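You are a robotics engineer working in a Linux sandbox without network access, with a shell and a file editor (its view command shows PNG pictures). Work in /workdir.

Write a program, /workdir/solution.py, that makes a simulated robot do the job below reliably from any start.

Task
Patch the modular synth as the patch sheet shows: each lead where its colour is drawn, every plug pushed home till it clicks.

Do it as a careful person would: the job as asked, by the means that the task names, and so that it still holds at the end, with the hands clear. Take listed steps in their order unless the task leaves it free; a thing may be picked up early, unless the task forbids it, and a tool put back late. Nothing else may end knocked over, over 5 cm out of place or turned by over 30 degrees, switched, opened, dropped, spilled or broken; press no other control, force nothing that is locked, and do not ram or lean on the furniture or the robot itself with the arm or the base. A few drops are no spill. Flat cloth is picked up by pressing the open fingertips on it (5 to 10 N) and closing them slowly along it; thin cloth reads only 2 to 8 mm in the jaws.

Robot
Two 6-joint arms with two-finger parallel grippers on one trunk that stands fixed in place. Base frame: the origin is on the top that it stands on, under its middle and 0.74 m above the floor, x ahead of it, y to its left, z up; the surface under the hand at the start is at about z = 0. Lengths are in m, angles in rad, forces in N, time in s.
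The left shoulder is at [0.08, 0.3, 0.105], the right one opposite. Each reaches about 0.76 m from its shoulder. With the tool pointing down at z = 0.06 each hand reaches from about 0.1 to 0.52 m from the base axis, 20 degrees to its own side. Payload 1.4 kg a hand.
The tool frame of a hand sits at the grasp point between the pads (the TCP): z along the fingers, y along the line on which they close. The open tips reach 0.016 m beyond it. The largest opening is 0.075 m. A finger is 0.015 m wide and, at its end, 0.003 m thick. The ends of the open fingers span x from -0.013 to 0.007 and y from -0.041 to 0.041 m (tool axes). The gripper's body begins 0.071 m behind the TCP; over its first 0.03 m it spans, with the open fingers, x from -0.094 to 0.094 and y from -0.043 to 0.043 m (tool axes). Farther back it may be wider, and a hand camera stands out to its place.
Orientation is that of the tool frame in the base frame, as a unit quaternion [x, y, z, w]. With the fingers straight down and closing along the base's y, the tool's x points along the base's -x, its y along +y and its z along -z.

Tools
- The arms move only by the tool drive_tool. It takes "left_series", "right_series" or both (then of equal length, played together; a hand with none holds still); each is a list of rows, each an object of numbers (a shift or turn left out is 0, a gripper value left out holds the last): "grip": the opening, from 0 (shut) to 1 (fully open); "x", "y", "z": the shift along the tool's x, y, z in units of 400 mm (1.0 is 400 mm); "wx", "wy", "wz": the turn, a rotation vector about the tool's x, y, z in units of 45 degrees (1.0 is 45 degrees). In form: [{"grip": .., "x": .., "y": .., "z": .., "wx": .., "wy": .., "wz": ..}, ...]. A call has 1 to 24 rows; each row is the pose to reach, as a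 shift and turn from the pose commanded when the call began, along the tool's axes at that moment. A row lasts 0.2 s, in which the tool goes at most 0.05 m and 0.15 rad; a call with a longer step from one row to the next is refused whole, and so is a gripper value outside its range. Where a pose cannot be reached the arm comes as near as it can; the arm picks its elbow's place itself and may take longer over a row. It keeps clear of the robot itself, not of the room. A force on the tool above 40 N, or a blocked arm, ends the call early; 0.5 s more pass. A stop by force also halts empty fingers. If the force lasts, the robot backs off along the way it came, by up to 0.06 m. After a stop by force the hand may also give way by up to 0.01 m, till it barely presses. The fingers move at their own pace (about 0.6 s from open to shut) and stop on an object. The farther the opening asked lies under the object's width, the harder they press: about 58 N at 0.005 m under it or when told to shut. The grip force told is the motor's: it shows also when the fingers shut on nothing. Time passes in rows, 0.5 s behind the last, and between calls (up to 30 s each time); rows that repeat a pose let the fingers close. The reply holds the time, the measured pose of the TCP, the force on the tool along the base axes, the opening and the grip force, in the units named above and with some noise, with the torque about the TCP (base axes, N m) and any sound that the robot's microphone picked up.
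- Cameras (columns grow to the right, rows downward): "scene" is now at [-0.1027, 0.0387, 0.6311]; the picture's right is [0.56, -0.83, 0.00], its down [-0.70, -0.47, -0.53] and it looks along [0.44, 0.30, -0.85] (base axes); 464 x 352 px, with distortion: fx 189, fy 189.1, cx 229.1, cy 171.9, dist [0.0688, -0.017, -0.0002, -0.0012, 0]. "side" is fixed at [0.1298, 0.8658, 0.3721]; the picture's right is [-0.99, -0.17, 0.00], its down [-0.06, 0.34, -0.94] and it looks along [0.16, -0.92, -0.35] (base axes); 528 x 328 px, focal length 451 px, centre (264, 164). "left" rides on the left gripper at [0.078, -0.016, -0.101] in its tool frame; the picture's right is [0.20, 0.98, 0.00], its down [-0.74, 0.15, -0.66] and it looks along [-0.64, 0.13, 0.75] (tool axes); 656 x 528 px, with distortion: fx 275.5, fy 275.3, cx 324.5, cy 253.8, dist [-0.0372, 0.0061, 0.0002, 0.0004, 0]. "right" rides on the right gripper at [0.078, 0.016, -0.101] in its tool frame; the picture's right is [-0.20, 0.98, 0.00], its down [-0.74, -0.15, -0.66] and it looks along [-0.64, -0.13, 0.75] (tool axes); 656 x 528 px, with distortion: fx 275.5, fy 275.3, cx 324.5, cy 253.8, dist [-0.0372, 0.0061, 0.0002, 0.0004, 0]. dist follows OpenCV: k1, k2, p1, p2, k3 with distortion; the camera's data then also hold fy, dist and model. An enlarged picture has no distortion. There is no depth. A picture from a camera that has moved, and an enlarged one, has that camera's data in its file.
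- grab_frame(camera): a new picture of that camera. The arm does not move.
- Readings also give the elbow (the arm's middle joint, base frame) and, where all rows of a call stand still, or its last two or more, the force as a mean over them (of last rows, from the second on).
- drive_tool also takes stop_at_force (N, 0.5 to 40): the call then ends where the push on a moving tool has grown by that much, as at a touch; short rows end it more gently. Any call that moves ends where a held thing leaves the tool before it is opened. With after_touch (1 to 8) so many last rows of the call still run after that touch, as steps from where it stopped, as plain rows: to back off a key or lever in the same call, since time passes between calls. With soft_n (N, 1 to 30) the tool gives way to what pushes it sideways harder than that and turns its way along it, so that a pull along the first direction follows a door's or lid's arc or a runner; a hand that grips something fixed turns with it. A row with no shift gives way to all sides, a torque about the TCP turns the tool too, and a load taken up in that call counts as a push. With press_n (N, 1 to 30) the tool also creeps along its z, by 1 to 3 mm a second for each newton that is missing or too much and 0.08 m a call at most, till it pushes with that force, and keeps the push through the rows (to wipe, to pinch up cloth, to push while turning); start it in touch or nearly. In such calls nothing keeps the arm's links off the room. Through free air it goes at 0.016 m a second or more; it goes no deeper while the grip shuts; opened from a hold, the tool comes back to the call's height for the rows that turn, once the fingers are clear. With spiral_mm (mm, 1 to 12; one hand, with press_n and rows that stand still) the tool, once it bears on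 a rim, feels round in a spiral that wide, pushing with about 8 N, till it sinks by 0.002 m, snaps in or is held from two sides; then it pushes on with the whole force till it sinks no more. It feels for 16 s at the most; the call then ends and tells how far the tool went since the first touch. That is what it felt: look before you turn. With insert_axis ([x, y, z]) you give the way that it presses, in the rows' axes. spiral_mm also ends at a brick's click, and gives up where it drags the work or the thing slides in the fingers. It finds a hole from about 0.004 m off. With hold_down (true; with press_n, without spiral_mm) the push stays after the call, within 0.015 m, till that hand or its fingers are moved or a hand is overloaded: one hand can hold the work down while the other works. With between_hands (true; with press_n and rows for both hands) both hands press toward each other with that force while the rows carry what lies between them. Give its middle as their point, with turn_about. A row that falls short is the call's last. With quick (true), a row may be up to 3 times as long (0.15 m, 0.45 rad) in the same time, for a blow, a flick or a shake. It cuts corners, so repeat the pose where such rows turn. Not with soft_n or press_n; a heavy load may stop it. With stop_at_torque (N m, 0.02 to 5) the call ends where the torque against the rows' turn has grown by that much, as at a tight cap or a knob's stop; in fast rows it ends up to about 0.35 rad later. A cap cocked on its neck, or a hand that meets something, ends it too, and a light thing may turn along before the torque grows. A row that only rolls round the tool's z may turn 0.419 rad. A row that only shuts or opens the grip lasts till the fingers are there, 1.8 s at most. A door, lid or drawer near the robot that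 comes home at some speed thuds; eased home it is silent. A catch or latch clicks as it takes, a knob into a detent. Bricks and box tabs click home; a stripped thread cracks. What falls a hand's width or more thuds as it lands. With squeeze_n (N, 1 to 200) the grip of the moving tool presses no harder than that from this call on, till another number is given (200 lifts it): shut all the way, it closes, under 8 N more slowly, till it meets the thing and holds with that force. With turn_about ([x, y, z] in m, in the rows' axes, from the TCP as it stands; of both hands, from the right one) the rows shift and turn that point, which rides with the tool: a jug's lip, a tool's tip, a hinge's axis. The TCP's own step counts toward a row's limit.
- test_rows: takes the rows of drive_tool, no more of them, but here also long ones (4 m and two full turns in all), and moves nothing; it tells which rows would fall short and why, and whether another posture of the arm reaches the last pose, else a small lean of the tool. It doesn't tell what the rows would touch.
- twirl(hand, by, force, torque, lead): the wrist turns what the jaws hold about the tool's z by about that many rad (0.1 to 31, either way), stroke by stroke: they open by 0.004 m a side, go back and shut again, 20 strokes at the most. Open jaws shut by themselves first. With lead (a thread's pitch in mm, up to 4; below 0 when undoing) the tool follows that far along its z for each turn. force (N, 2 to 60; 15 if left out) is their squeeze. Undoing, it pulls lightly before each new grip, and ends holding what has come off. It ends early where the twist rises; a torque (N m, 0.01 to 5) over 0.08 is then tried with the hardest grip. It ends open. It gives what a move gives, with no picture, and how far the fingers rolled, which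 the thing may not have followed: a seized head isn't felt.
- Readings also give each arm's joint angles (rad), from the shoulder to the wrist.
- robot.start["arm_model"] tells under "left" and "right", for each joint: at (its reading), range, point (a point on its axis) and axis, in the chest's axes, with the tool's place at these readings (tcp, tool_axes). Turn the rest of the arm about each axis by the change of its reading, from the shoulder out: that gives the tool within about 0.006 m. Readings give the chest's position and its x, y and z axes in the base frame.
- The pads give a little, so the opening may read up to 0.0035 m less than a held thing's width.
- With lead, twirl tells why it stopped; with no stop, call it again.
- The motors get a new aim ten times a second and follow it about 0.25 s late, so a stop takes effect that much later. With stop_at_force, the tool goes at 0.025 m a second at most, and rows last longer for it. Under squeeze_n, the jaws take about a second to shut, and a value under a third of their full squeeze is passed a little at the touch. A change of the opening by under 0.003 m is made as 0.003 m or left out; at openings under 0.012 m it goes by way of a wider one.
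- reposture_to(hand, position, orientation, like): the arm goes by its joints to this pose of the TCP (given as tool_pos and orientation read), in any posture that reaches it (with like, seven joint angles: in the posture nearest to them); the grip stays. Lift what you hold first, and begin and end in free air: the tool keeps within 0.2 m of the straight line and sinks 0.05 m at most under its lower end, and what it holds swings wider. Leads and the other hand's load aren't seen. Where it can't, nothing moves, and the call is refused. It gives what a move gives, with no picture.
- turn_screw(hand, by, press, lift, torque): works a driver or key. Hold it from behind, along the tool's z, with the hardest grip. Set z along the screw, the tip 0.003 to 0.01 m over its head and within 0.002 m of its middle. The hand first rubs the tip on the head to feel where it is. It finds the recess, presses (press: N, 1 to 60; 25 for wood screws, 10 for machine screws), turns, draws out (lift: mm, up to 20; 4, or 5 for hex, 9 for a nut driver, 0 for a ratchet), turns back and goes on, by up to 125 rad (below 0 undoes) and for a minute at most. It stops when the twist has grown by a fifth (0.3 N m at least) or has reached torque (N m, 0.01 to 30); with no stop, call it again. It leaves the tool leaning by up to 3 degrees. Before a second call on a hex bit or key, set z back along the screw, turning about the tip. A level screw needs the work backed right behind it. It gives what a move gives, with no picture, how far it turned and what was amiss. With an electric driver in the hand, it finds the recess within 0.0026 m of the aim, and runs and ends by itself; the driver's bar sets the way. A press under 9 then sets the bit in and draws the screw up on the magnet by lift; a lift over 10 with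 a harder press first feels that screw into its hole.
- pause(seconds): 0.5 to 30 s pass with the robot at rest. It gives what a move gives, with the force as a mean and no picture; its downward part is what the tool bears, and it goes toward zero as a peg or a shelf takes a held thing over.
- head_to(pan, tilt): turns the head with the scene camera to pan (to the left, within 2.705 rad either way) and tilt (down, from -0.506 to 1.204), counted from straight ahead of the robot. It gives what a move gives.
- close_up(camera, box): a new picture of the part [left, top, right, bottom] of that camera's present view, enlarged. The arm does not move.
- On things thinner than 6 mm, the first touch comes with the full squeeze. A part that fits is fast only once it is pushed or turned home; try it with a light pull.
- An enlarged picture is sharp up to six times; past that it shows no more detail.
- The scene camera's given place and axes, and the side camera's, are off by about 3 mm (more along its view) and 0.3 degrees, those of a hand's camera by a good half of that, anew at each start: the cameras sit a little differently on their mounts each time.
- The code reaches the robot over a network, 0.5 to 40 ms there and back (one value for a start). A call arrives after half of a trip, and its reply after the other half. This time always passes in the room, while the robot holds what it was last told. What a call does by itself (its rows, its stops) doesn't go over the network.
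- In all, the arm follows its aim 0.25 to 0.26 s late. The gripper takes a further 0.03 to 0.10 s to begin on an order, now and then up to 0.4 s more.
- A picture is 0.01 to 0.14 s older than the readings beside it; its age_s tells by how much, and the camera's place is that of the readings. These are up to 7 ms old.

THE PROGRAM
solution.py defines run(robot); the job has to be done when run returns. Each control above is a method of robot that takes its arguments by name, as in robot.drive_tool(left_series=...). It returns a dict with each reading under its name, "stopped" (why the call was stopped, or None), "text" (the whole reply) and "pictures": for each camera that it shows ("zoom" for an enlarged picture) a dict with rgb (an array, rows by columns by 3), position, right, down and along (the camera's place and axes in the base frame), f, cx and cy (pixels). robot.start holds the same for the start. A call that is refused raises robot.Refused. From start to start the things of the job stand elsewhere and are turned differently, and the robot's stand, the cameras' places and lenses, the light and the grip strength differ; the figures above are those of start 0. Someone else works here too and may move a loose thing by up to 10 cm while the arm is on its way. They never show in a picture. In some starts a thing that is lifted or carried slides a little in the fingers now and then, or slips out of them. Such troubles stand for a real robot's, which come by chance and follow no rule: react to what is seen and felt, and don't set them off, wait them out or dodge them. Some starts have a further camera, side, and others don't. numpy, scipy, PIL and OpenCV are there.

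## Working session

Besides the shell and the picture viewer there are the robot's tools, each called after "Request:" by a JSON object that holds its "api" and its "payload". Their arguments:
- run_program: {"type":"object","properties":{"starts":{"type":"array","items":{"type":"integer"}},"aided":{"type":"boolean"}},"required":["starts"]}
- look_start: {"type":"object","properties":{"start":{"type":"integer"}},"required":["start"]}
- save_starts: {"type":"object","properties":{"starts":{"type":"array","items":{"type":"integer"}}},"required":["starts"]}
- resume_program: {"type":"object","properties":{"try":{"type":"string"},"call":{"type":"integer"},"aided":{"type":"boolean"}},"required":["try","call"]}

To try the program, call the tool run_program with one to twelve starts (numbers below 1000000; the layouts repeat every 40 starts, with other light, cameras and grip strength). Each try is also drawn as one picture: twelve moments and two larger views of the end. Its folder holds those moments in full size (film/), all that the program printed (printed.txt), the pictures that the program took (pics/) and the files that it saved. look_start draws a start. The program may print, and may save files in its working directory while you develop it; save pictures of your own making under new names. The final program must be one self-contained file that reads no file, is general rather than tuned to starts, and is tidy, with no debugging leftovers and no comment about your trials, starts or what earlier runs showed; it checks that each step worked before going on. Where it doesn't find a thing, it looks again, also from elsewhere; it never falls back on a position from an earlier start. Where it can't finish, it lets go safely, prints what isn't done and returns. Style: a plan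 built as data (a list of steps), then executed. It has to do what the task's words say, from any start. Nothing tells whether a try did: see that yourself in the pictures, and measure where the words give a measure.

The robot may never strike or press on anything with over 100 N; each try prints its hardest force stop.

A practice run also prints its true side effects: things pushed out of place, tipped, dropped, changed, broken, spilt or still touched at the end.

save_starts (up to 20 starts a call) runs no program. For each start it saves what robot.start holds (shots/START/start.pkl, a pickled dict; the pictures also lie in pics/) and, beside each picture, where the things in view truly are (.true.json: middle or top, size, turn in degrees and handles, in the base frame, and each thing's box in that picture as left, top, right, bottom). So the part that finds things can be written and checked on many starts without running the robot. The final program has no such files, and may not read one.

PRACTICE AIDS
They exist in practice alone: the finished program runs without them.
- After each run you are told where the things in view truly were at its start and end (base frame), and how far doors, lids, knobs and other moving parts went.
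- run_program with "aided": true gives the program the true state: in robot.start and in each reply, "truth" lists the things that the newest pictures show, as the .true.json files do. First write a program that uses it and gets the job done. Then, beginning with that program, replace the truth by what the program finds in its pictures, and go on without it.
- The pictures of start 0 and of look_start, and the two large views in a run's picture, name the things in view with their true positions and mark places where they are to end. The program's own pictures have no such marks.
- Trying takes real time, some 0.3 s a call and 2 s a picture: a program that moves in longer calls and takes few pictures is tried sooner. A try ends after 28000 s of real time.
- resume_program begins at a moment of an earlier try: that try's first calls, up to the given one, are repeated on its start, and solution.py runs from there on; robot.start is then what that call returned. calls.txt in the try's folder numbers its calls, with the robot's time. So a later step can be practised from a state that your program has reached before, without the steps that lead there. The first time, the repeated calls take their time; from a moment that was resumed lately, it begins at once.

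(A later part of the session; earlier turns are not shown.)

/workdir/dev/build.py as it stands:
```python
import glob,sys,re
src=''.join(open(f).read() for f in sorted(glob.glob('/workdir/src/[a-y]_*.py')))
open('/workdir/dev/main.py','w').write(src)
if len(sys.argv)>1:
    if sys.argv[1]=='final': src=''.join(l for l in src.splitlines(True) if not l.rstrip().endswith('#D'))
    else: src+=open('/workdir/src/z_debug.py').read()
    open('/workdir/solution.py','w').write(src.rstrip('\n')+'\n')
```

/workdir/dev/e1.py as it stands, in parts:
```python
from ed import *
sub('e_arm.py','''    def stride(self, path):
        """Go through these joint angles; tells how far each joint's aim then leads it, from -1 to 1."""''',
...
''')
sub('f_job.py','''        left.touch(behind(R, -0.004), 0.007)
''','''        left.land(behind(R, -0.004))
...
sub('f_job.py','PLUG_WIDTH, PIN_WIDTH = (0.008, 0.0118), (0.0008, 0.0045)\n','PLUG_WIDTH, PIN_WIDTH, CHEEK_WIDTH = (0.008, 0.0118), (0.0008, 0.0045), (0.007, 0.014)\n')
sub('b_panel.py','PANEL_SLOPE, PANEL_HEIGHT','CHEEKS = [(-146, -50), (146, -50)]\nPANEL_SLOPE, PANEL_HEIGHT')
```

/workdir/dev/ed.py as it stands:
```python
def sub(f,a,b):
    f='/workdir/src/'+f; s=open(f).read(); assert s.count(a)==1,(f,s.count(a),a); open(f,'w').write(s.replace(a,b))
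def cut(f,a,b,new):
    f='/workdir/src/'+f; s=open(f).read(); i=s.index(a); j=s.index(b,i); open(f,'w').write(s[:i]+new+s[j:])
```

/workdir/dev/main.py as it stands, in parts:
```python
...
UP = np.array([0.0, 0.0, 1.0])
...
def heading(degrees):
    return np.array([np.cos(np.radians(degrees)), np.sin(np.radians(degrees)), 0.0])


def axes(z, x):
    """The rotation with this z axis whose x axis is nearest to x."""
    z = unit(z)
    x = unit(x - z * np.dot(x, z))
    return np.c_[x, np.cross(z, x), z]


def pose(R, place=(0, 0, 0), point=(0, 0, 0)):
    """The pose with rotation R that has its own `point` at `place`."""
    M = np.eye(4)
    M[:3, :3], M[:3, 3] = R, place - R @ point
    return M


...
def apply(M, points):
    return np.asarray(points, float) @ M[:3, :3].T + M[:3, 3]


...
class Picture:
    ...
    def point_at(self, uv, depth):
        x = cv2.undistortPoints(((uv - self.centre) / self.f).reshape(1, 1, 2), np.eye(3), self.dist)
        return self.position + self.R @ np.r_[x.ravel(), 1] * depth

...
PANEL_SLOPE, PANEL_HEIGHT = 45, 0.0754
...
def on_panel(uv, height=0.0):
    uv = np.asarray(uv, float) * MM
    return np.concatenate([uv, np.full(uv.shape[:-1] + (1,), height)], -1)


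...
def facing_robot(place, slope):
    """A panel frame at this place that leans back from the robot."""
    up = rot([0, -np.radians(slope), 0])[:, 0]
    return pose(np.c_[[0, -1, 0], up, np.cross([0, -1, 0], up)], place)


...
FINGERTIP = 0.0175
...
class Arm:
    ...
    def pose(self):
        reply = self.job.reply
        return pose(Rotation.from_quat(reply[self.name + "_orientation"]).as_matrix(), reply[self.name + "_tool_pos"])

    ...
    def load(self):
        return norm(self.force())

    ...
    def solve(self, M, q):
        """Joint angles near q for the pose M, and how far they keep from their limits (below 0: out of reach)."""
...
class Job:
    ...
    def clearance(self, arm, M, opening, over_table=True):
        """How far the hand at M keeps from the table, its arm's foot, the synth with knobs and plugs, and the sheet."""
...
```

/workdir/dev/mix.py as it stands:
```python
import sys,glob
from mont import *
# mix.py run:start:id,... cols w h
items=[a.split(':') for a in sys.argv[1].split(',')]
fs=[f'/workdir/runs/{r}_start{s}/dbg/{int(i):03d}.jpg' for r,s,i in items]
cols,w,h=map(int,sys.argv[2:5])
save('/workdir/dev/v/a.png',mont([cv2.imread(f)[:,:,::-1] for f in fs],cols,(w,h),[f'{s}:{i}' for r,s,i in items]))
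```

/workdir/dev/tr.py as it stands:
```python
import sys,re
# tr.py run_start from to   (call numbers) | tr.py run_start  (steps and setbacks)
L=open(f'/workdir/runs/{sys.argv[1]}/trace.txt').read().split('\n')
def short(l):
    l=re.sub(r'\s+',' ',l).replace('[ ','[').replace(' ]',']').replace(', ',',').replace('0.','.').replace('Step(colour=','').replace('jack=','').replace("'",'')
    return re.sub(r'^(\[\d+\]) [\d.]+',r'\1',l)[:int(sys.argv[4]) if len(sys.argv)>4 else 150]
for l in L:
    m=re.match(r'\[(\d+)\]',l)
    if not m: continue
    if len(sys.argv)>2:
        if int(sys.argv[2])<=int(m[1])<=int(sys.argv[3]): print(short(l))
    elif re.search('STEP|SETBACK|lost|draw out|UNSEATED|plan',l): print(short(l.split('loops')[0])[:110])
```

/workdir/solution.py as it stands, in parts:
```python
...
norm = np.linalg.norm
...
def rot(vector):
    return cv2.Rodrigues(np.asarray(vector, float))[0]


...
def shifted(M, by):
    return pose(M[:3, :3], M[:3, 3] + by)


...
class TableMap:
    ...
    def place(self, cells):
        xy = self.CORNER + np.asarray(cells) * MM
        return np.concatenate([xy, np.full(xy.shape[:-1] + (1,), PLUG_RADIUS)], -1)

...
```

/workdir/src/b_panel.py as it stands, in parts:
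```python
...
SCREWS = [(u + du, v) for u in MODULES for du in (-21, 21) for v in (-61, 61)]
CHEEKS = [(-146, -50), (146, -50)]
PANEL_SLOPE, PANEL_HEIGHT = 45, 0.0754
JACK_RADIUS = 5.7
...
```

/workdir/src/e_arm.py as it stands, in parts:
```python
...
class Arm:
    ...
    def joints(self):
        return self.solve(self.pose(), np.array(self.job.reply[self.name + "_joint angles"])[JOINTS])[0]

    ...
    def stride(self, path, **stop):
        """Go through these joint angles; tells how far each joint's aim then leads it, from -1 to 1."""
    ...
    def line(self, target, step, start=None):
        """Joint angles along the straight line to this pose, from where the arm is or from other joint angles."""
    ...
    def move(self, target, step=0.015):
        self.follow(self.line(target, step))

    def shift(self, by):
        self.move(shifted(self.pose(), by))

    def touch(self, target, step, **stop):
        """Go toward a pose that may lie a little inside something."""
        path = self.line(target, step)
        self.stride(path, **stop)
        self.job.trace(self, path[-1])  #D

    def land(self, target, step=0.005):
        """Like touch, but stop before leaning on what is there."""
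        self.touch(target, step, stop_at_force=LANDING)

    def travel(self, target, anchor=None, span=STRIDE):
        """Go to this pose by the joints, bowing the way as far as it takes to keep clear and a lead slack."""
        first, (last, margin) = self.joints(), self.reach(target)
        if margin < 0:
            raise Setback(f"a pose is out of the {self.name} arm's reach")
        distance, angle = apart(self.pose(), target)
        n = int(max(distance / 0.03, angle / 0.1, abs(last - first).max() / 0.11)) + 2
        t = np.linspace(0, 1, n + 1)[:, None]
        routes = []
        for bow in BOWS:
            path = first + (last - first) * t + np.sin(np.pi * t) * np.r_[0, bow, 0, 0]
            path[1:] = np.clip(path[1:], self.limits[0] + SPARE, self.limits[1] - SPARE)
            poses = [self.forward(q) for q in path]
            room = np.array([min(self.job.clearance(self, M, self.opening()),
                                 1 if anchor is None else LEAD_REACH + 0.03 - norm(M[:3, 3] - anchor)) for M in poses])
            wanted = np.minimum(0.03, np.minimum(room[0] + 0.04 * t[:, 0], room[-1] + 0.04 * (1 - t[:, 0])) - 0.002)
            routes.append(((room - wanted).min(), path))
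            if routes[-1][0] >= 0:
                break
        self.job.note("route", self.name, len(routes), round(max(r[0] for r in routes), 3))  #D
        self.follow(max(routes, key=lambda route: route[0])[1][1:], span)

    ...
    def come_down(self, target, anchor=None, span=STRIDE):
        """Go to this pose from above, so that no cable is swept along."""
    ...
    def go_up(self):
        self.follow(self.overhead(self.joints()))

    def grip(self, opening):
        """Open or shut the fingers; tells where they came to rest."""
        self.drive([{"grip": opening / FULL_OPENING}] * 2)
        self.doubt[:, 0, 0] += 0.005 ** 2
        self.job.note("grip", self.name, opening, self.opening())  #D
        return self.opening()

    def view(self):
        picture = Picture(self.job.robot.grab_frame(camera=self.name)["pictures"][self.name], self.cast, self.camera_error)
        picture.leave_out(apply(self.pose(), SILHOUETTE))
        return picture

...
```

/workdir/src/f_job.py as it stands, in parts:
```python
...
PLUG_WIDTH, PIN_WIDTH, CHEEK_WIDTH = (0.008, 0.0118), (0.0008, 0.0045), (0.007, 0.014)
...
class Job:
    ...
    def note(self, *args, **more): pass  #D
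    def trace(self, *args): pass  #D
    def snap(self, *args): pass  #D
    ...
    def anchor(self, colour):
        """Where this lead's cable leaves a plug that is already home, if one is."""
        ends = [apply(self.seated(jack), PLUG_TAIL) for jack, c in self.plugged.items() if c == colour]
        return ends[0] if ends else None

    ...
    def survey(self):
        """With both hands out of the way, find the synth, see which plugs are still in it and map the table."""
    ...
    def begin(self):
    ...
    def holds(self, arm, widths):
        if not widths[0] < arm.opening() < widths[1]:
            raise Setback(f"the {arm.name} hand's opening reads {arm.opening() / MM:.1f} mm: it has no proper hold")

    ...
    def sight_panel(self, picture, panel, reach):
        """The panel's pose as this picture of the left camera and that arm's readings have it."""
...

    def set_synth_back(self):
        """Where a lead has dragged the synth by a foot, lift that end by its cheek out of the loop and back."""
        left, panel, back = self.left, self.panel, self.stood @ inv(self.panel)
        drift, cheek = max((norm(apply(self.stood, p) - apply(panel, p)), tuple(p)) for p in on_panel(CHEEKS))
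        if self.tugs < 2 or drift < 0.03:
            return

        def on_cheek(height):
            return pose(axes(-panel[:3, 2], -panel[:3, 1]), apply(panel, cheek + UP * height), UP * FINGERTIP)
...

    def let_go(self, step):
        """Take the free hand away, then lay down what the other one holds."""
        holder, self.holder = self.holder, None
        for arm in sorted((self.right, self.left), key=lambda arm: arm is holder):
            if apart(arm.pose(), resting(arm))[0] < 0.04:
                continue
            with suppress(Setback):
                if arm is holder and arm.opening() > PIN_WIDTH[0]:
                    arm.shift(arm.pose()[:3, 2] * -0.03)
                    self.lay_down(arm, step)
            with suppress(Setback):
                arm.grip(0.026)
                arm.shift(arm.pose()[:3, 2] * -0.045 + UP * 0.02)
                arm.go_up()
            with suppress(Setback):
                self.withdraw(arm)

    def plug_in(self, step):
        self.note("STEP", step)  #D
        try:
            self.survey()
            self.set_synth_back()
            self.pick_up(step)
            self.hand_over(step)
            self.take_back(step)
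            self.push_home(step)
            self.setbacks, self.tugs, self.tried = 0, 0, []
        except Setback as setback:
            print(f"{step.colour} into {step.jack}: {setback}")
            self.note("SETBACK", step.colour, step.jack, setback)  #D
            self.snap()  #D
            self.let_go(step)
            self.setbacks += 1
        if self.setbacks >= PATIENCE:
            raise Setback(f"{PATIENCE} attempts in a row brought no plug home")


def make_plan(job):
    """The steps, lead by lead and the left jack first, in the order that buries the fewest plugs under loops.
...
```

Request:
{"api": "run_program", "payload": {"starts": [28,68]}}

```text
start 28: the program ran to its end; ended at 388 s after 382 calls; force stops 1, the hardest at 40 N; side effects: none; picture: runs/043_start28/film.png
truly, at the start (base frame, m): yellow synth lead middle [0.273, 0.423, 0.003]; yellow patch plug middle [0.238, 0.324, 0.006], turned 152.0 degrees; yellow patch plug middle [0.276, 0.318, 0.006], turned 32.0 degrees; red synth lead middle [0.19, -0.037, 0.003]; red patch plug middle [0.2, 0.068, 0.006], turned 153.0 degrees; red patch plug middle [0.237, 0.058, 0.006], turned 7.0 degrees; blue synth lead middle [0.266, -0.034, 0.003]; blue patch plug middle [0.301, 0.065, 0.006], turned -15.0 degrees; blue patch plug middle [0.334, 0.047, 0.006], turned 35.0 degrees; green synth lead middle [0.365, 0.288, 0.002]; green patch plug middle [0.295, 0.209, 0.006], turned -23.0 degrees; green patch plug middle [0.327, 0.189, 0.006], turned 105.0 degrees; sequencer knob middle [0.454, 0.316, 0.103], turned to 135.0 degrees (shut 0.0, open 270.0); oscillator knob middle [0.453, 0.26, 0.103], turned to 0.0 degrees (shut 0.0, open 270.0); filter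 knob middle [0.452, 0.204, 0.103], turned to 270.0 degrees (shut 0.0, open 270.0); modular synth middle [0.449, 0.204, 0.063], turned -91.0 degrees
truly, at the end (base frame, m): yellow synth lead middle [0.273, 0.423, 0.003]; yellow patch plug middle [0.238, 0.324, 0.006], turned 152.0 degrees; yellow patch plug middle [0.276, 0.318, 0.006], turned 32.0 degrees; red synth lead middle [0.19, -0.037, 0.003]; red patch plug middle [0.2, 0.068, 0.006], turned 153.0 degrees; red patch plug middle [0.237, 0.058, 0.006], turned 7.0 degrees; blue synth lead middle [0.266, -0.034, 0.003]; blue patch plug middle [0.301, 0.065, 0.006], turned -15.0 degrees; blue patch plug middle [0.334, 0.047, 0.006], turned 35.0 degrees; green synth lead middle [0.362, 0.279, 0.005]; green patch plug middle [0.298, 0.187, 0.006], turned -166.0 degrees; green patch plug middle [0.318, 0.199, 0.008], turned -116.0 degrees; white piano key middle [0.309, -0.264, 0.008], turned -91.0 degrees; white piano key middle [0.309, -0.213, 0.008], turned -90.0 degrees; white piano key middle [0.308, -0.162, 0.008], turned -90.0 degrees; white piano key middle [0.306, -0.111, 0.008], turned -90.0 degrees
truly, parts that move: sequencer knob turns from 0 (shut) to 270 (open) degrees: 135 at the start, 135 to 135 on the way, 135 at the end; oscillator knob turns from 0 (shut) to 270 (open) degrees: 0 at the start, 0 to 0 on the way, 0 at the end; filter knob turns from 0 (shut) to 270 (open) degrees: 270 at the start, 270 to 270 on the way, 270 at the end; wobbler knob turns from 0 (shut) to 270 (open) degrees: 135 at the start, 135 to 135 on the way, 135 at the end
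green into filter out: something holds the left hand back
green into filter out: something holds the left hand back
green into filter out: the left hand's opening reads 0.0 mm: it has no proper hold
green into filter out: the left hand's opening reads 20.8 mm: it has no proper hold
green into filter out: something holds the left hand back
green into output in: the left hand's camera doesn't show the green plug where it should be
green into output in: something holds the left hand back
green into output in: the left hand's opening reads 16.4 mm: it has no proper hold
green into output in: the left hand's opening reads 15.2 mm: it has no proper hold
green into output in: the left hand's opening reads 21.7 mm: it has no proper hold

start 68: the program ran to its end; ended at 540 s after 590 calls; force stops 0; side effects: none; picture: runs/043_start68/film.png
truly, at the start (base frame, m): yellow synth lead middle [0.273, 0.423, 0.003]; yellow patch plug middle [0.238, 0.324, 0.006], turned 152.0 degrees; yellow patch plug middle [0.276, 0.318, 0.006], turned 32.0 degrees; red synth lead middle [0.19, -0.037, 0.003]; red patch plug middle [0.2, 0.068, 0.006], turned 153.0 degrees; red patch plug middle [0.237, 0.058, 0.006], turned 7.0 degrees; blue synth lead middle [0.266, -0.034, 0.003]; blue patch plug middle [0.301, 0.065, 0.006], turned -15.0 degrees; blue patch plug middle [0.334, 0.047, 0.006], turned 35.0 degrees; green synth lead middle [0.365, 0.288, 0.002]; green patch plug middle [0.295, 0.209, 0.006], turned -23.0 degrees; green patch plug middle [0.327, 0.189, 0.006], turned 105.0 degrees; sequencer knob middle [0.454, 0.316, 0.103], turned to 135.0 degrees (shut 0.0, open 270.0); oscillator knob middle [0.453, 0.26, 0.103], turned to 0.0 degrees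 (shut 0.0, open 270.0); filter knob middle [0.452, 0.204, 0.103], turned to 270.0 degrees (shut 0.0, open 270.0); modular synth middle [0.449, 0.204, 0.063], turned -91.0 degrees
truly, at the end (base frame, m): yellow synth lead middle [0.273, 0.423, 0.003]; yellow patch plug middle [0.238, 0.324, 0.006], turned 152.0 degrees; yellow patch plug middle [0.276, 0.318, 0.006], turned 32.0 degrees; red synth lead middle [0.19, -0.037, 0.003]; red patch plug middle [0.2, 0.068, 0.006], turned 153.0 degrees; red patch plug middle [0.237, 0.058, 0.006], turned 7.0 degrees; blue synth lead middle [0.266, -0.034, 0.003]; blue patch plug middle [0.301, 0.065, 0.006], turned -15.0 degrees; blue patch plug middle [0.334, 0.047, 0.006], turned 35.0 degrees; green synth lead middle [0.327, 0.269, 0.006]; green patch plug middle [0.273, 0.162, 0.008], turned -78.0 degrees; green patch plug middle [0.26, 0.227, 0.01], turned -169.0 degrees; white piano key middle [0.309, -0.264, 0.008], turned -91.0 degrees; white piano key middle [0.309, -0.213, 0.008], turned -90.0 degrees; white piano key middle [0.308, -0.162, 0.008], turned -90.0 degrees; sequencer knob middle [0.418, 0.309, 0.103], turned to 135.0 degrees (shut 0.0, open 270.0)
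truly, parts that move: sequencer knob turns from 0 (shut) to 270 (open) degrees: 135 at the start, 135 to 135 on the way, 135 at the end; oscillator knob turns from 0 (shut) to 270 (open) degrees: 0 at the start, 0 to 0 on the way, 0 at the end; filter knob turns from 0 (shut) to 270 (open) degrees: 270 at the start, 270 to 270 on the way, 270 at the end; wobbler knob turns from 0 (shut) to 270 (open) degrees: 135 at the start, 135 to 135 on the way, 135 at the end
green into filter out: something holds the left hand back
green into filter out: something holds the left hand back
green into filter out: something holds the left hand back
green into filter out: something holds the left hand back
green into filter out: the left hand's opening reads 0.0 mm: it has no proper hold
green into output in: something holds the left hand back
green into output in: something holds the left hand back
green into output in: something holds the left hand back
green into output in: something holds the left hand back
green into output in: something holds the left hand back
```

```bash
cd /workdir/dev; for s in 28 68; do echo == $s; grep -h "panel at\|SET BACK\|SETBACK\|touched" ../runs/043_start$s/trace.txt | sed 's/ [0-9.]* *\(<[0-9]*>\)\? / \1 /; s/0\././g' | cut -c1-130; done
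```

```text
== 28
[7] <001> panel at [.43  .207 .075] -.3
[12] <002> panel at [.43  .207 .075] -.4
[31]  SETBACK green filter out something holds the left hand back
[51] <009> panel at [.43  .207 .075] -.5
[72]  SETBACK green filter out something holds the left hand back
[90] <016> panel at [.429 .206 .075] .1
[106]  SETBACK green filter out the left hand's opening reads .0 mm: it has no proper hold
[124] <021> panel at [.429 .206 .075] .0
[141]  SETBACK green filter out the left hand's opening reads 2.8 mm: it has no proper hold
[156] <026> panel at [.429 .206 .075] .2
[176]  SETBACK green filter out something holds the left hand back
[193] <033> panel at [.429 .206 .075] .1
[209]  SETBACK green output in the left hand's camera doesn't show the green plug where it should be
[223] <039> panel at [.429 .206 .075] .1
[254]  SETBACK green output in something holds the left hand back
[272] <047> panel at [.429 .206 .075] .1
[288]  SETBACK green output in the left hand's opening reads 16.4 mm: it has no proper hold
[303] <052> panel at [.429 .206 .075] .2
[328]  SETBACK green output in the left hand's opening reads 15.2 mm: it has no proper hold
[344] <058> panel at [.429 .206 .075] .3
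[361]  SETBACK green output in the left hand's opening reads 21.7 mm: it has no proper hold
[379] <063> panel at [.429 .206 .075] .1
== 68
[7] <001> panel at [.434 .204 .075] -.9
[12] <002> panel at [.434 .204 .075] -1.0
[32]  SETBACK green filter out something holds the left hand back
[48] <009> panel at [.424 .198 .075] 3.7
[68]  SETBACK green filter out something holds the left hand back
[88] <016> panel at [.421 .197 .075] 4.6
[107]  SETBACK green filter out something holds the left hand back
[125] <023> panel at [.421 .197 .075] 4.9
[144]  SETBACK green filter out something holds the left hand back
[164] <030> panel at [.42  .196 .075] 4.8
[167]  SET BACK .030347673119374922 ((-.146), (-.05), (.0)) .008499999999999987
[203] <039> panel at [.416 .194 .075] 6.2
[220]  SETBACK green filter out the left hand's opening reads .0 mm: it has no proper hold
[236] <044> panel at [.416 .194 .075] 6.3
[256]  SETBACK green output in something holds the left hand back
[277] <051> panel at [.416 .194 .075] 6.5
[280]  SET BACK .039962754861587735 ((-.146), (-.05), (.0)) .008499999999999987
[315] <060> panel at [.415 .195 .075] 5.9
[335]  SETBACK green output in something holds the left hand back
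[357] <067> panel at [.416 .195 .075] 6.4
[360]  SET BACK .03946919423227039 ((-.146), (-.05), (.0)) .008499999999999987
[395] <076> panel at [.416 .196 .075] 5.5
[416]  SETBACK green output in something holds the left hand back
[433] <083> panel at [.411 .193 .075] 7.9
[436]  SET BACK .047921065467390396 ((-.146), (-.05), (.0)) .008499999999999931
[449]  touched left stopped in row 6 (left hand): the force on the tool changed by as much as was asked; the c
[472] <092> panel at [.415 .197 .075] 5.3
[491]  SETBACK green output in something holds the left hand back
[509] <099> panel at [.415 .197 .075] 5.2
[512]  SET BACK .03633961395571399 ((-.146), (-.05), (.0)) .008499999999999987
[548] <108> panel at [.414 .196 .075] 5.6
[568]  SETBACK green output in something holds the left hand back
[587] <115> panel at [.412 .195 .075] 5.9
```

```bash
cd /workdir/dev; python3 tr.py 043_start68 167 203 140; python3 mix.py 043:68:31,043:68:32,043:68:33,043:68:35,043:68:37,043:68:34 3 500 400
```

```text
[167] SET BACK .030347673119374922 ((-.146),(-.05),(.0)) .008499999999999987
[168] grip left .024 .0233
[168] route left 1 .054
[172] left [.319 .334 .169] err [.6,-.4,-1.0] F [.8,1.5,2.3] w .0233
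[174] left [.319 .333 .093] err [1.0,-1.2,-1.9] F [.1,.0,1.9] w .0233
[175] panel .56 .24 [.42 .192 .068] [-.688 -.053 .724]
[176] left [.342 .335 .071] err [.4,2.1,.6] F [.1,.7,2.1] w .0233
[177] panel .58 .26 [.42 .193 .067] [-.685 -.058 .726]
[178] left [.353 .335 .056] err [-1.3,-.5,-.3] F [-.4,.6,1.1] w .0233
[179] panel .55 .34 [.421 .193 .068] [-.686 -.058 .725]
[180] left [.363 .337 .045] err [-5.6,.4,2.5] F [-8.5,-.8,8.8] w .0231
[181] <031> on cheek
[182] grip left 0 .0119
[183] <032> on cheek
[184] left [.346 .33 .049] err [-17.3,-7.2,-26.6] F [5.5,-2.4,-13.0] w .0119
[185] <033> lifting
[186] <034> snap
[187] left [.356 .336 .049] err [-34.6,-13.6,-25.8] F [-4.0,-2.4,-3.1] w .0117
[188] <035> lifting
[189] <036> snap
[190] left [.356 .335 .044] err [-34.9,-14.7,-1.1] F [-19.1,-1.9,24.6] w .0119
[191] <037> lifting
[192] <038> snap
[193] grip left .024 .024
[195] left [.321 .336 .08] err [-1.0,-.5,.4] F [.1,-.3,-2.0] w .0238
[198] left [.322 .336 .173] err [.5,-.7,3.0] F [-1.4,.0,-2.1] w .0238
[198] route left 1 .072
[202] left [.3 .449 .197] err [.3,-1.1,-2.9] F [.7,-.4,.1] w .0238
[203] synth .51 [.418 .196 .073]
[203] <039> panel at [.416 .194 .075] 6.2
```

View /workdir/dev/v/a.png

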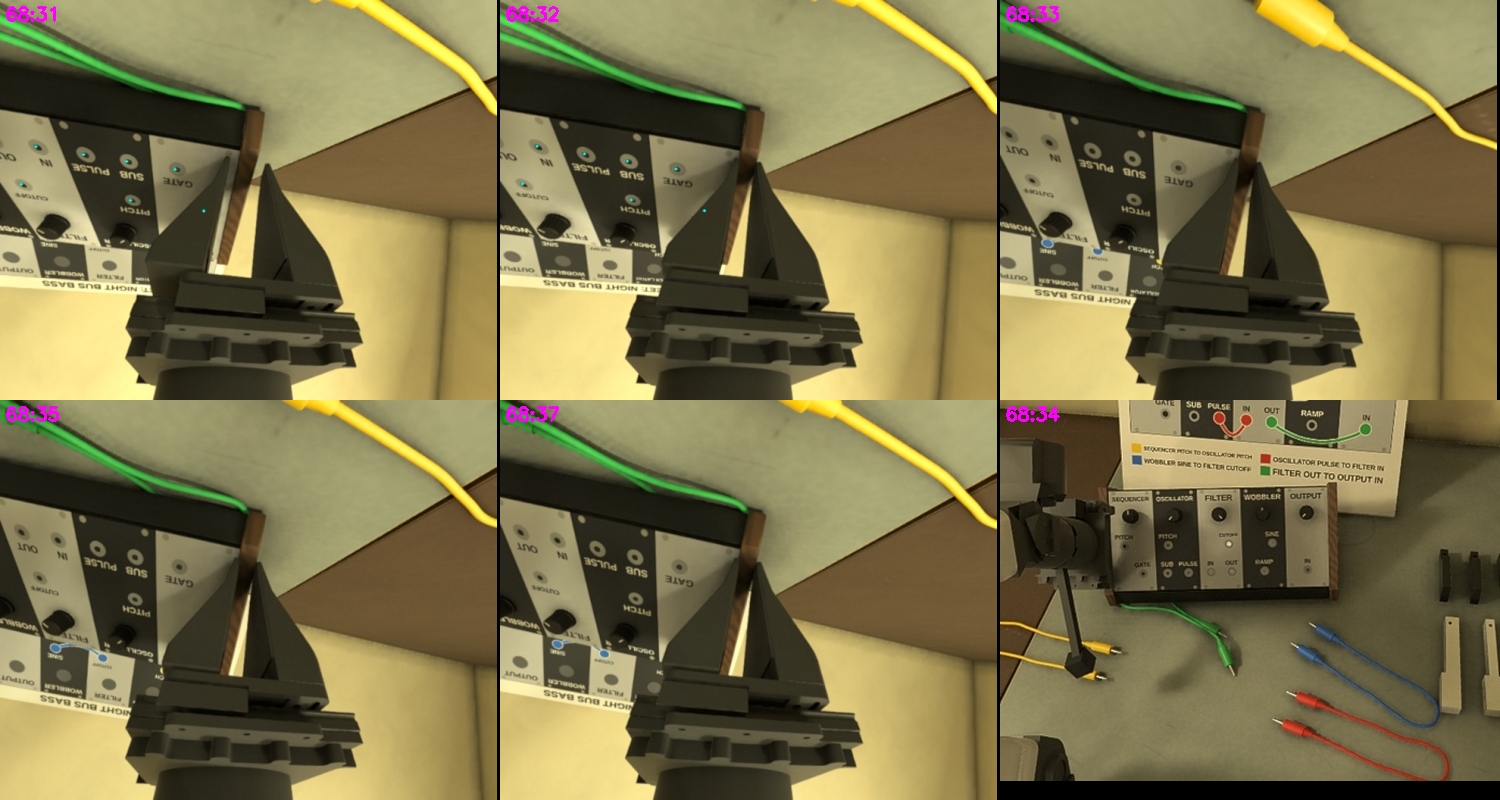

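```bash
cd /workdir/dev; python3 build.py; head -12 cov.py; python3 - <<'EOF'
import cv2,numpy as np,glob
ims=[]
for p in ['/workdir/runs/043_start28/pics/000_side.png']+sorted(glob.glob('/workdir/runs/042_start*/pics/000_side.png'))[:1]:
    i=cv2.imread(p); ims.append(cv2.resize(i[100:300,20:330],(750,484),interpolation=cv2.INTER_CUBIC))
cv2.imwrite('v/a.png',np.hstack(ims))
EOF
```

```text
import pickle,sys
import main
from main import *
from multiprocessing import Pool
class R:
    start=pickle.load(open('/workdir/shots/29/start.pkl','rb')); Refused=RuntimeError
job=Job(R()); job.panel=facing_robot([0.44,0.165,PANEL_HEIGHT],45)
job.plugged={'filter out':'green','filter cutoff':'blue','wobbler sine':'blue'}
class T:
    layers={c:np.zeros(TableMap.SHAPE,np.float32) for c in COLOURS}; eye=np.array([-0.1,0,0.63]); CORNER=TableMap.CORNER
    shadow=TableMap.shadow
job.table=T()
```

View /workdir/dev/v/a.png

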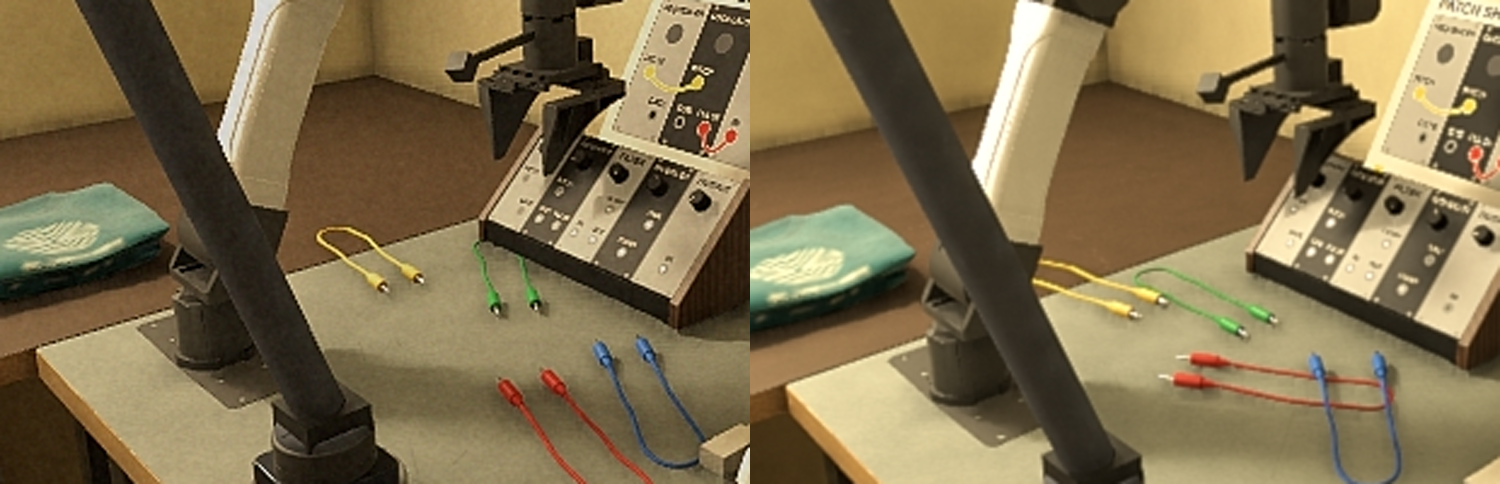

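```bash
cd /workdir/dev; cat > t1.py <<'EOF'
import pickle,json
from main import *
np.set_printoptions(precision=3,suppress=True,linewidth=160)
class R:
    start=pickle.load(open('/workdir/shots/29/start.pkl','rb')); Refused=RuntimeError
job=Job(R()); L=job.left
print(L.limits)
for c in ([0.43,0.207,PANEL_HEIGHT],[0.44,0.12,PANEL_HEIGHT]):
  job.panel=panel=facing_robot(c,45)
  for u in (-146,146):
   for v in (-10,-40):
    for pitch in (70,80,90):
      z=np.array([np.cos(np.radians(pitch)),0,-np.sin(np.radians(pitch))]); o=[]
      for sx in (1,-1):
        M=pose(axes(z,sx*heading(0)),apply(panel,on_panel((u,v),0.008)),UP*FINGERTIP)
        best=max((L.solve(M,L.zero+np.array([0,0,0,0,0,r])) for r in (0,3,-3)),key=lambda s:s[1])
        o.append((round(best[0][5],2),round(best[1],2),round(job.clearance(L,M,0.022),3)))
      print(c[1],u,v,pitch,*[tuple(map(float,x)) for x in o])
EOF
python3 t1.py | head -16; python3 - <<'EOF'
import cv2
i=cv2.imread('/workdir/runs/043_start28/pics/008_zoom.png'); print(i.shape); cv2.imwrite('/workdir/dev/v/a.png',i)
EOF
```

```text
[[-2.583 -1.536  0.035 -1.536  0.035 -2.059]
 [ 3.019  2.059  3.054  1.536  3.107  2.059]]
0.207 -146 -10 70 (2.95, -0.89, 0.004) (-0.15, 0.68, 0.004)
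0.207 -146 -10 80 (2.96, -0.9, 0.004) (-0.14, 0.45, 0.002)
0.207 -146 -10 90 (2.97, -0.91, 0.003) (-0.13, 0.21, -0.009)
0.207 -146 -40 70 (2.93, -0.87, 0.004) (-0.16, 0.78, 0.004)
0.207 -146 -40 80 (2.94, -0.88, 0.004) (-0.15, 0.56, -0.0)
0.207 -146 -40 90 (2.96, -0.9, 0.003) (-0.14, 0.34, -0.01)
0.207 146 -10 70 (-2.42, -0.36, 0.004) (0.59, 0.53, 0.004)
0.207 146 -10 80 (-2.45, -0.39, 0.004) (0.57, 0.28, 0.002)
0.207 146 -10 90 (-2.49, -0.43, 0.003) (0.54, -0.02, -0.009)
0.207 146 -40 70 (-2.37, -0.31, 0.004) (0.62, 0.63, 0.004)
0.207 146 -40 80 (-2.41, -0.35, 0.004) (0.6, 0.41, -0.0)
0.207 146 -40 90 (-2.46, -0.4, 0.003) (0.56, 0.17, -0.01)
0.12 -146 -10 70 (-3.02, -0.96, 0.004) (0.09, 0.68, 0.004)
0.12 -146 -10 80 (-3.03, -0.97, 0.004) (0.09, 0.44, 0.002)
(354, 464, 3)
```

View /workdir/dev/v/a.png

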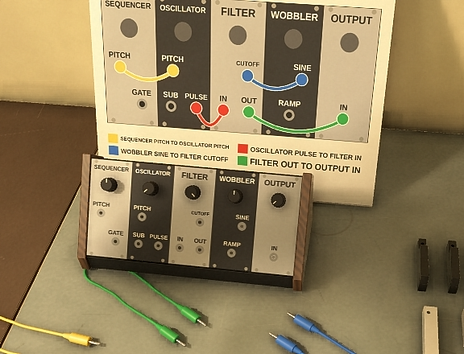

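```bash
cd /workdir/dev; python3 - <<'EOF'
import json,cv2
from main import *
np.set_printoptions(precision=3,suppress=True)
d=json.load(open('/workdir/runs/043_start28/pics/008_zoom.json')); d['rgb']=cv2.imread('/workdir/runs/043_start28/pics/008_zoom.png')
p=Picture(d)
for uv in ((373,206),(316,203),(298,290)):
    r=p.point_at(np.array(uv,float),1)-p.position; print(uv,p.position-r*p.position[2]/r[2])
EOF
```

```text
(373, 206) [ 0.553 -0.033  0.   ]
(316, 203) [0.549 0.053 0.   ]
(298, 290) [0.384 0.061 0.   ]
```

```bash
cd /workdir/dev; cat > e2.py <<'EOF'
from ed import *
cut('f_job.py','    def set_synth_back(self):','    def let_go(self, step):','''    def hooked(self, colour):
        """The end of the synth (-1 left, 1 right, 0 neither) round whose front foot this lead seems to be looped."""
        if self.tugs < 2 or self.anchor(colour) is not None:
            return 0
        lead = self.table.place(np.argwhere(self.table.layers[colour] > 0.5))
        for end in (-1, 1):
            corner = apply(self.panel, on_panel((138 * end, -65)))
            self.note("corner", end, norm((lead - corner)[:, :2], axis=1).min(initial=1))  #D
            if (norm((lead - corner)[:, :2], axis=1) < 0.018).any():
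                return end
        return 0

    def unhook(self, end):
        """Lift this end of the synth by its cheek and set it down a little farther back, outside the loop."""
        left, panel, cheek = self.left, self.panel, on_panel((146 * end, -25))
        outward = end * self.stood[:3, 0]
        backward = np.cross(UP, self.stood[:3, 0])
        drift = apply(panel, cheek) - apply(self.stood, cheek)
        step = backward * min(0.04, 0.03 - drift @ backward) + outward * min(0.02, 0.02 - drift @ outward)

        def on_cheek(height):
            R = axes(-panel[:3, 2], -panel[:3, 1]) @ rot([0, np.radians(30), 0])
            return pose(R, apply(panel, cheek + UP * height), UP * FINGERTIP)

        self.note("UNHOOK", drift, step, on_cheek(0)[:3, 2], self.clearance(left, on_cheek(0.012), 0.022))  #D
        self.tugs = 0
        left.grip(0.022)
        left.come_down(on_cheek(0.06))
        for height in (0.03, 0.012):
            panel = self.sight_panel(left.view(), panel, 44)
            left.move(on_cheek(height), 0.01)
        panel = self.sight_panel(left.view(), panel, 20)
        left.land(on_cheek(-0.005))
        left.grip(0)
        self.note("on cheek", picture=left.view(), panel=panel)  #D
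        self.holds(left, CHEEK_WIDTH)
        left.heave(step, 0.012)
        left.grip(0.022)
        left.shift(panel[:3, 2] * 0.05)
        left.go_up()
        self.survey()

''')
sub('f_job.py','''            self.set_synth_back()
''','''            if end := self.hooked(step.colour):
                self.unhook(end)
''')
sub('b_panel.py','CHEEKS = [(-146, -50), (146, -50)]\n','')
sub('e_arm.py','''    def travel(self, target''','''    def heave(self, by, height):
        """Lift what is held, move it and set it down, aiming beyond each place by as much as the arm gives way."""
        origin, path, sag = self.pose(), [self.joints()], np.zeros(3)
        for goal in (shifted(origin, UP * height), shifted(origin, by + UP * height)):
            for _ in range(5):
                path = self.line(shifted(goal, sag), 0.005, path[-1])
                self.stride(path)
                short = (goal - self.pose())[:3, 3]
                self.job.trace(self, path[-1])  #D
                self.job.note("heave", short * 1000, sag * 1000)  #D
                if abs(short).max() < 0.004:
                    break
                sag = np.clip(sag + short, -0.045, 0.045)
            self.job.note("lifting", picture=self.view())  #D
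            self.job.snap()  #D
        self.stride(self.line(shifted(origin, by + sag * [1, 1, 0]), 0.005, path[-1]))
        self.job.trace(self, path[-1])  #D
        self.touch(self.pose(), 0.005)

    def travel(self, target''')
EOF
python3 e2.py; python3 build.py dev
python3 - <<'EOF'
import sys; sys.path.insert(0,'/workdir')
from solution import *
p=facing_robot([0.43,0.2,0.075],45); print((axes(-p[:3,2],-p[:3,1])@rot([0,np.radians(30),0]))[:,2], np.cross(UP,p[:3,0]))
EOF
rm -f trace.txt
cat > p28c.py <<'EOF'

def _run(robot):
    job = Job(robot)
    job.begin()
    plan = make_plan(job)
    for _ in range(4):
        if plan[0].jack not in job.plugged:
            job.plug_in(plan[0])
    job.survey()
EOF
cat p28c.py >> ../solution.py
```

```text
[ 0.259  0.    -0.966] [ 1.  0. -0.]
```

Request:
{"api": "run_program", "payload": {"starts": [28,68,108]}}

```text
start 28: the program ran to its end; ended at 150 s after 164 calls; force stops 0; side effects: none; picture: runs/044_start28/film.png
truly, at the start (base frame, m): yellow synth lead middle [0.273, 0.423, 0.003]; yellow patch plug middle [0.238, 0.324, 0.006], turned 152.0 degrees; yellow patch plug middle [0.276, 0.318, 0.006], turned 32.0 degrees; red synth lead middle [0.19, -0.037, 0.003]; red patch plug middle [0.2, 0.068, 0.006], turned 153.0 degrees; red patch plug middle [0.237, 0.058, 0.006], turned 7.0 degrees; blue synth lead middle [0.266, -0.034, 0.003]; blue patch plug middle [0.301, 0.065, 0.006], turned -15.0 degrees; blue patch plug middle [0.334, 0.047, 0.006], turned 35.0 degrees; green synth lead middle [0.365, 0.288, 0.002]; green patch plug middle [0.295, 0.209, 0.006], turned -23.0 degrees; green patch plug middle [0.327, 0.189, 0.006], turned 105.0 degrees; sequencer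 knob middle [0.454, 0.316, 0.103], turned to 135.0 degrees (shut 0.0, open 270.0); oscillator knob middle [0.453, 0.26, 0.103], turned to 0.0 degrees (shut 0.0, open 270.0); filter knob middle [0.452, 0.204, 0.103], turned to 270.0 degrees (shut 0.0, open 270.0); modular synth middle [0.449, 0.204, 0.063], turned -91.0 degrees
truly, at the end (base frame, m): yellow synth lead middle [0.273, 0.423, 0.003]; yellow patch plug middle [0.238, 0.324, 0.006], turned 152.0 degrees; yellow patch plug middle [0.276, 0.318, 0.006], turned 32.0 degrees; red synth lead middle [0.19, -0.037, 0.003]; red patch plug middle [0.2, 0.068, 0.006], turned 153.0 degrees; red patch plug middle [0.237, 0.058, 0.006], turned 7.0 degrees; blue synth lead middle [0.266, -0.034, 0.003]; blue patch plug middle [0.301, 0.065, 0.006], turned -15.0 degrees; blue patch plug middle [0.334, 0.047, 0.006], turned 35.0 degrees; green synth lead middle [0.362, 0.292, 0.003]; green patch plug middle [0.284, 0.219, 0.006], turned -27.0 degrees; green patch plug middle [0.31, 0.203, 0.007], turned -165.0 degrees; white piano key middle [0.309, -0.264, 0.008], turned -91.0 degrees; white piano key middle [0.309, -0.213, 0.008], turned -90.0 degrees; white piano key middle [0.308, -0.162, 0.008], turned -90.0 degrees; white piano key middle [0.306, -0.111, 0.008], turned -90.0 degrees
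truly, parts that move: sequencer knob turns from 0 (shut) to 270 (open) degrees: 135 at the start, 135 to 135 on the way, 135 at the end; oscillator knob turns from 0 (shut) to 270 (open) degrees: 0 at the start, 0 to 0 on the way, 0 at the end; filter knob turns from 0 (shut) to 270 (open) degrees: 270 at the start, 270 to 270 on the way, 270 at the end; wobbler knob turns from 0 (shut) to 270 (open) degrees: 135 at the start, 135 to 135 on the way, 135 at the end
green into filter out: something holds the left hand back
green into filter out: the left arm was stopped: stopped in row 6 (left hand): the held thing left the tool; the commanded pose is now the measured one
green into filter out: something holds the left hand back
green into filter out: the left arm was stopped: stopped in row 3 (left hand): the held thing left the tool; the commanded pose is now the measured one

start 68: the program ran to its end; ended at 149 s after 163 calls; force stops 0; side effects: none; picture: runs/044_start68/film.png
truly, at the start (base frame, m): yellow synth lead middle [0.273, 0.423, 0.003]; yellow patch plug middle [0.238, 0.324, 0.006], turned 152.0 degrees; yellow patch plug middle [0.276, 0.318, 0.006], turned 32.0 degrees; red synth lead middle [0.19, -0.037, 0.003]; red patch plug middle [0.2, 0.068, 0.006], turned 153.0 degrees; red patch plug middle [0.237, 0.058, 0.006], turned 7.0 degrees; blue synth lead middle [0.266, -0.034, 0.003]; blue patch plug middle [0.301, 0.065, 0.006], turned -15.0 degrees; blue patch plug middle [0.334, 0.047, 0.006], turned 35.0 degrees; green synth lead middle [0.365, 0.288, 0.002]; green patch plug middle [0.295, 0.209, 0.006], turned -23.0 degrees; green patch plug middle [0.327, 0.189, 0.006], turned 105.0 degrees; sequencer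 knob middle [0.454, 0.316, 0.103], turned to 135.0 degrees (shut 0.0, open 270.0); oscillator knob middle [0.453, 0.26, 0.103], turned to 0.0 degrees (shut 0.0, open 270.0); filter knob middle [0.452, 0.204, 0.103], turned to 270.0 degrees (shut 0.0, open 270.0); modular synth middle [0.449, 0.204, 0.063], turned -91.0 degrees
truly, at the end (base frame, m): yellow synth lead middle [0.273, 0.423, 0.003]; yellow patch plug middle [0.238, 0.324, 0.006], turned 152.0 degrees; yellow patch plug middle [0.276, 0.318, 0.006], turned 32.0 degrees; red synth lead middle [0.19, -0.037, 0.003]; red patch plug middle [0.2, 0.068, 0.006], turned 153.0 degrees; red patch plug middle [0.237, 0.058, 0.006], turned 7.0 degrees; blue synth lead middle [0.266, -0.034, 0.003]; blue patch plug middle [0.301, 0.065, 0.006], turned -15.0 degrees; blue patch plug middle [0.334, 0.047, 0.006], turned 35.0 degrees; green synth lead middle [0.375, 0.285, 0.005]; green patch plug middle [0.304, 0.193, 0.009], turned -79.0 degrees; green patch plug middle [0.335, 0.205, 0.006], turned 140.0 degrees; white piano key middle [0.309, -0.264, 0.008], turned -91.0 degrees; white piano key middle [0.309, -0.213, 0.008], turned -90.0 degrees; white piano key middle [0.308, -0.162, 0.008], turned -90.0 degrees; white piano key middle [0.306, -0.111, 0.008], turned -90.0 degrees
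truly, parts that move: sequencer knob turns from 0 (shut) to 270 (open) degrees: 135 at the start, 135 to 135 on the way, 135 at the end; oscillator knob turns from 0 (shut) to 270 (open) degrees: 0 at the start, 0 to 0 on the way, 0 at the end; filter knob turns from 0 (shut) to 270 (open) degrees: 270 at the start, 270 to 270 on the way, 270 at the end; wobbler knob turns from 0 (shut) to 270 (open) degrees: 135 at the start, 135 to 135 on the way, 135 at the end
green into filter out: something holds the left hand back
green into filter out: the left arm was stopped: stopped in row 1 (left hand): the held thing left the tool; the commanded pose is now the measured one
green into filter out: something holds the left hand back
green into filter out: the left arm was stopped: stopped in row 10 (left hand): the held thing left the tool; the commanded pose is now the measured one

start 108: the program ran to its end; ended at 151 s after 167 calls; force stops 0; side effects: none; picture: runs/044_start108/film.png
truly, at the start (base frame, m): yellow synth lead middle [0.273, 0.423, 0.003]; yellow patch plug middle [0.238, 0.324, 0.006], turned 152.0 degrees; yellow patch plug middle [0.276, 0.318, 0.006], turned 32.0 degrees; red synth lead middle [0.19, -0.037, 0.003]; red patch plug middle [0.2, 0.068, 0.006], turned 153.0 degrees; red patch plug middle [0.237, 0.058, 0.006], turned 7.0 degrees; blue synth lead middle [0.266, -0.034, 0.003]; blue patch plug middle [0.301, 0.065, 0.006], turned -15.0 degrees; blue patch plug middle [0.334, 0.047, 0.006], turned 35.0 degrees; green synth lead middle [0.365, 0.288, 0.002]; green patch plug middle [0.295, 0.209, 0.006], turned -23.0 degrees; green patch plug middle [0.327, 0.189, 0.006], turned 105.0 degrees;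 sequencer knob middle [0.454, 0.316, 0.103], turned to 135.0 degrees (shut 0.0, open 270.0); oscillator knob middle [0.453, 0.26, 0.103], turned to 0.0 degrees (shut 0.0, open 270.0); filter knob middle [0.452, 0.204, 0.103], turned to 270.0 degrees (shut 0.0, open 270.0); modular synth middle [0.449, 0.204, 0.063], turned -91.0 degrees
truly, at the end (base frame, m): yellow synth lead middle [0.273, 0.423, 0.003]; yellow patch plug middle [0.238, 0.324, 0.006], turned 152.0 degrees; yellow patch plug middle [0.276, 0.318, 0.006], turned 32.0 degrees; red synth lead middle [0.19, -0.037, 0.003]; red patch plug middle [0.2, 0.068, 0.006], turned 153.0 degrees; red patch plug middle [0.237, 0.058, 0.006], turned 7.0 degrees; blue synth lead middle [0.266, -0.034, 0.003]; blue patch plug middle [0.301, 0.065, 0.006], turned -15.0 degrees; blue patch plug middle [0.334, 0.047, 0.006], turned 35.0 degrees; green synth lead middle [0.36, 0.287, 0.003]; green patch plug middle [0.279, 0.212, 0.006], turned -60.0 degrees; green patch plug middle [0.327, 0.191, 0.006], turned -167.0 degrees; white piano key middle [0.309, -0.264, 0.008], turned -91.0 degrees; white piano key middle [0.309, -0.213, 0.008], turned -90.0 degrees; white piano key middle [0.308, -0.162, 0.008], turned -90.0 degrees; white piano key middle [0.306, -0.111, 0.008], turned -90.0 degrees
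truly, parts that move: sequencer knob turns from 0 (shut) to 270 (open) degrees: 135 at the start, 135 to 135 on the way, 135 at the end; oscillator knob turns from 0 (shut) to 270 (open) degrees: 0 at the start, 0 to 0 on the way, 0 at the end; filter knob turns from 0 (shut) to 270 (open) degrees: 270 at the start, 270 to 270 on the way, 270 at the end; wobbler knob turns from 0 (shut) to 270 (open) degrees: 135 at the start, 135 to 135 on the way, 135 at the end
green into filter out: something holds the left hand back
green into filter out: the left arm was stopped: stopped in row 9 (left hand): the held thing left the tool; the commanded pose is now the measured one
green into filter out: something holds the left hand back
green into filter out: the left arm was stopped: stopped in row 4 (left hand): the held thing left the tool; the commanded pose is now the measured one
```

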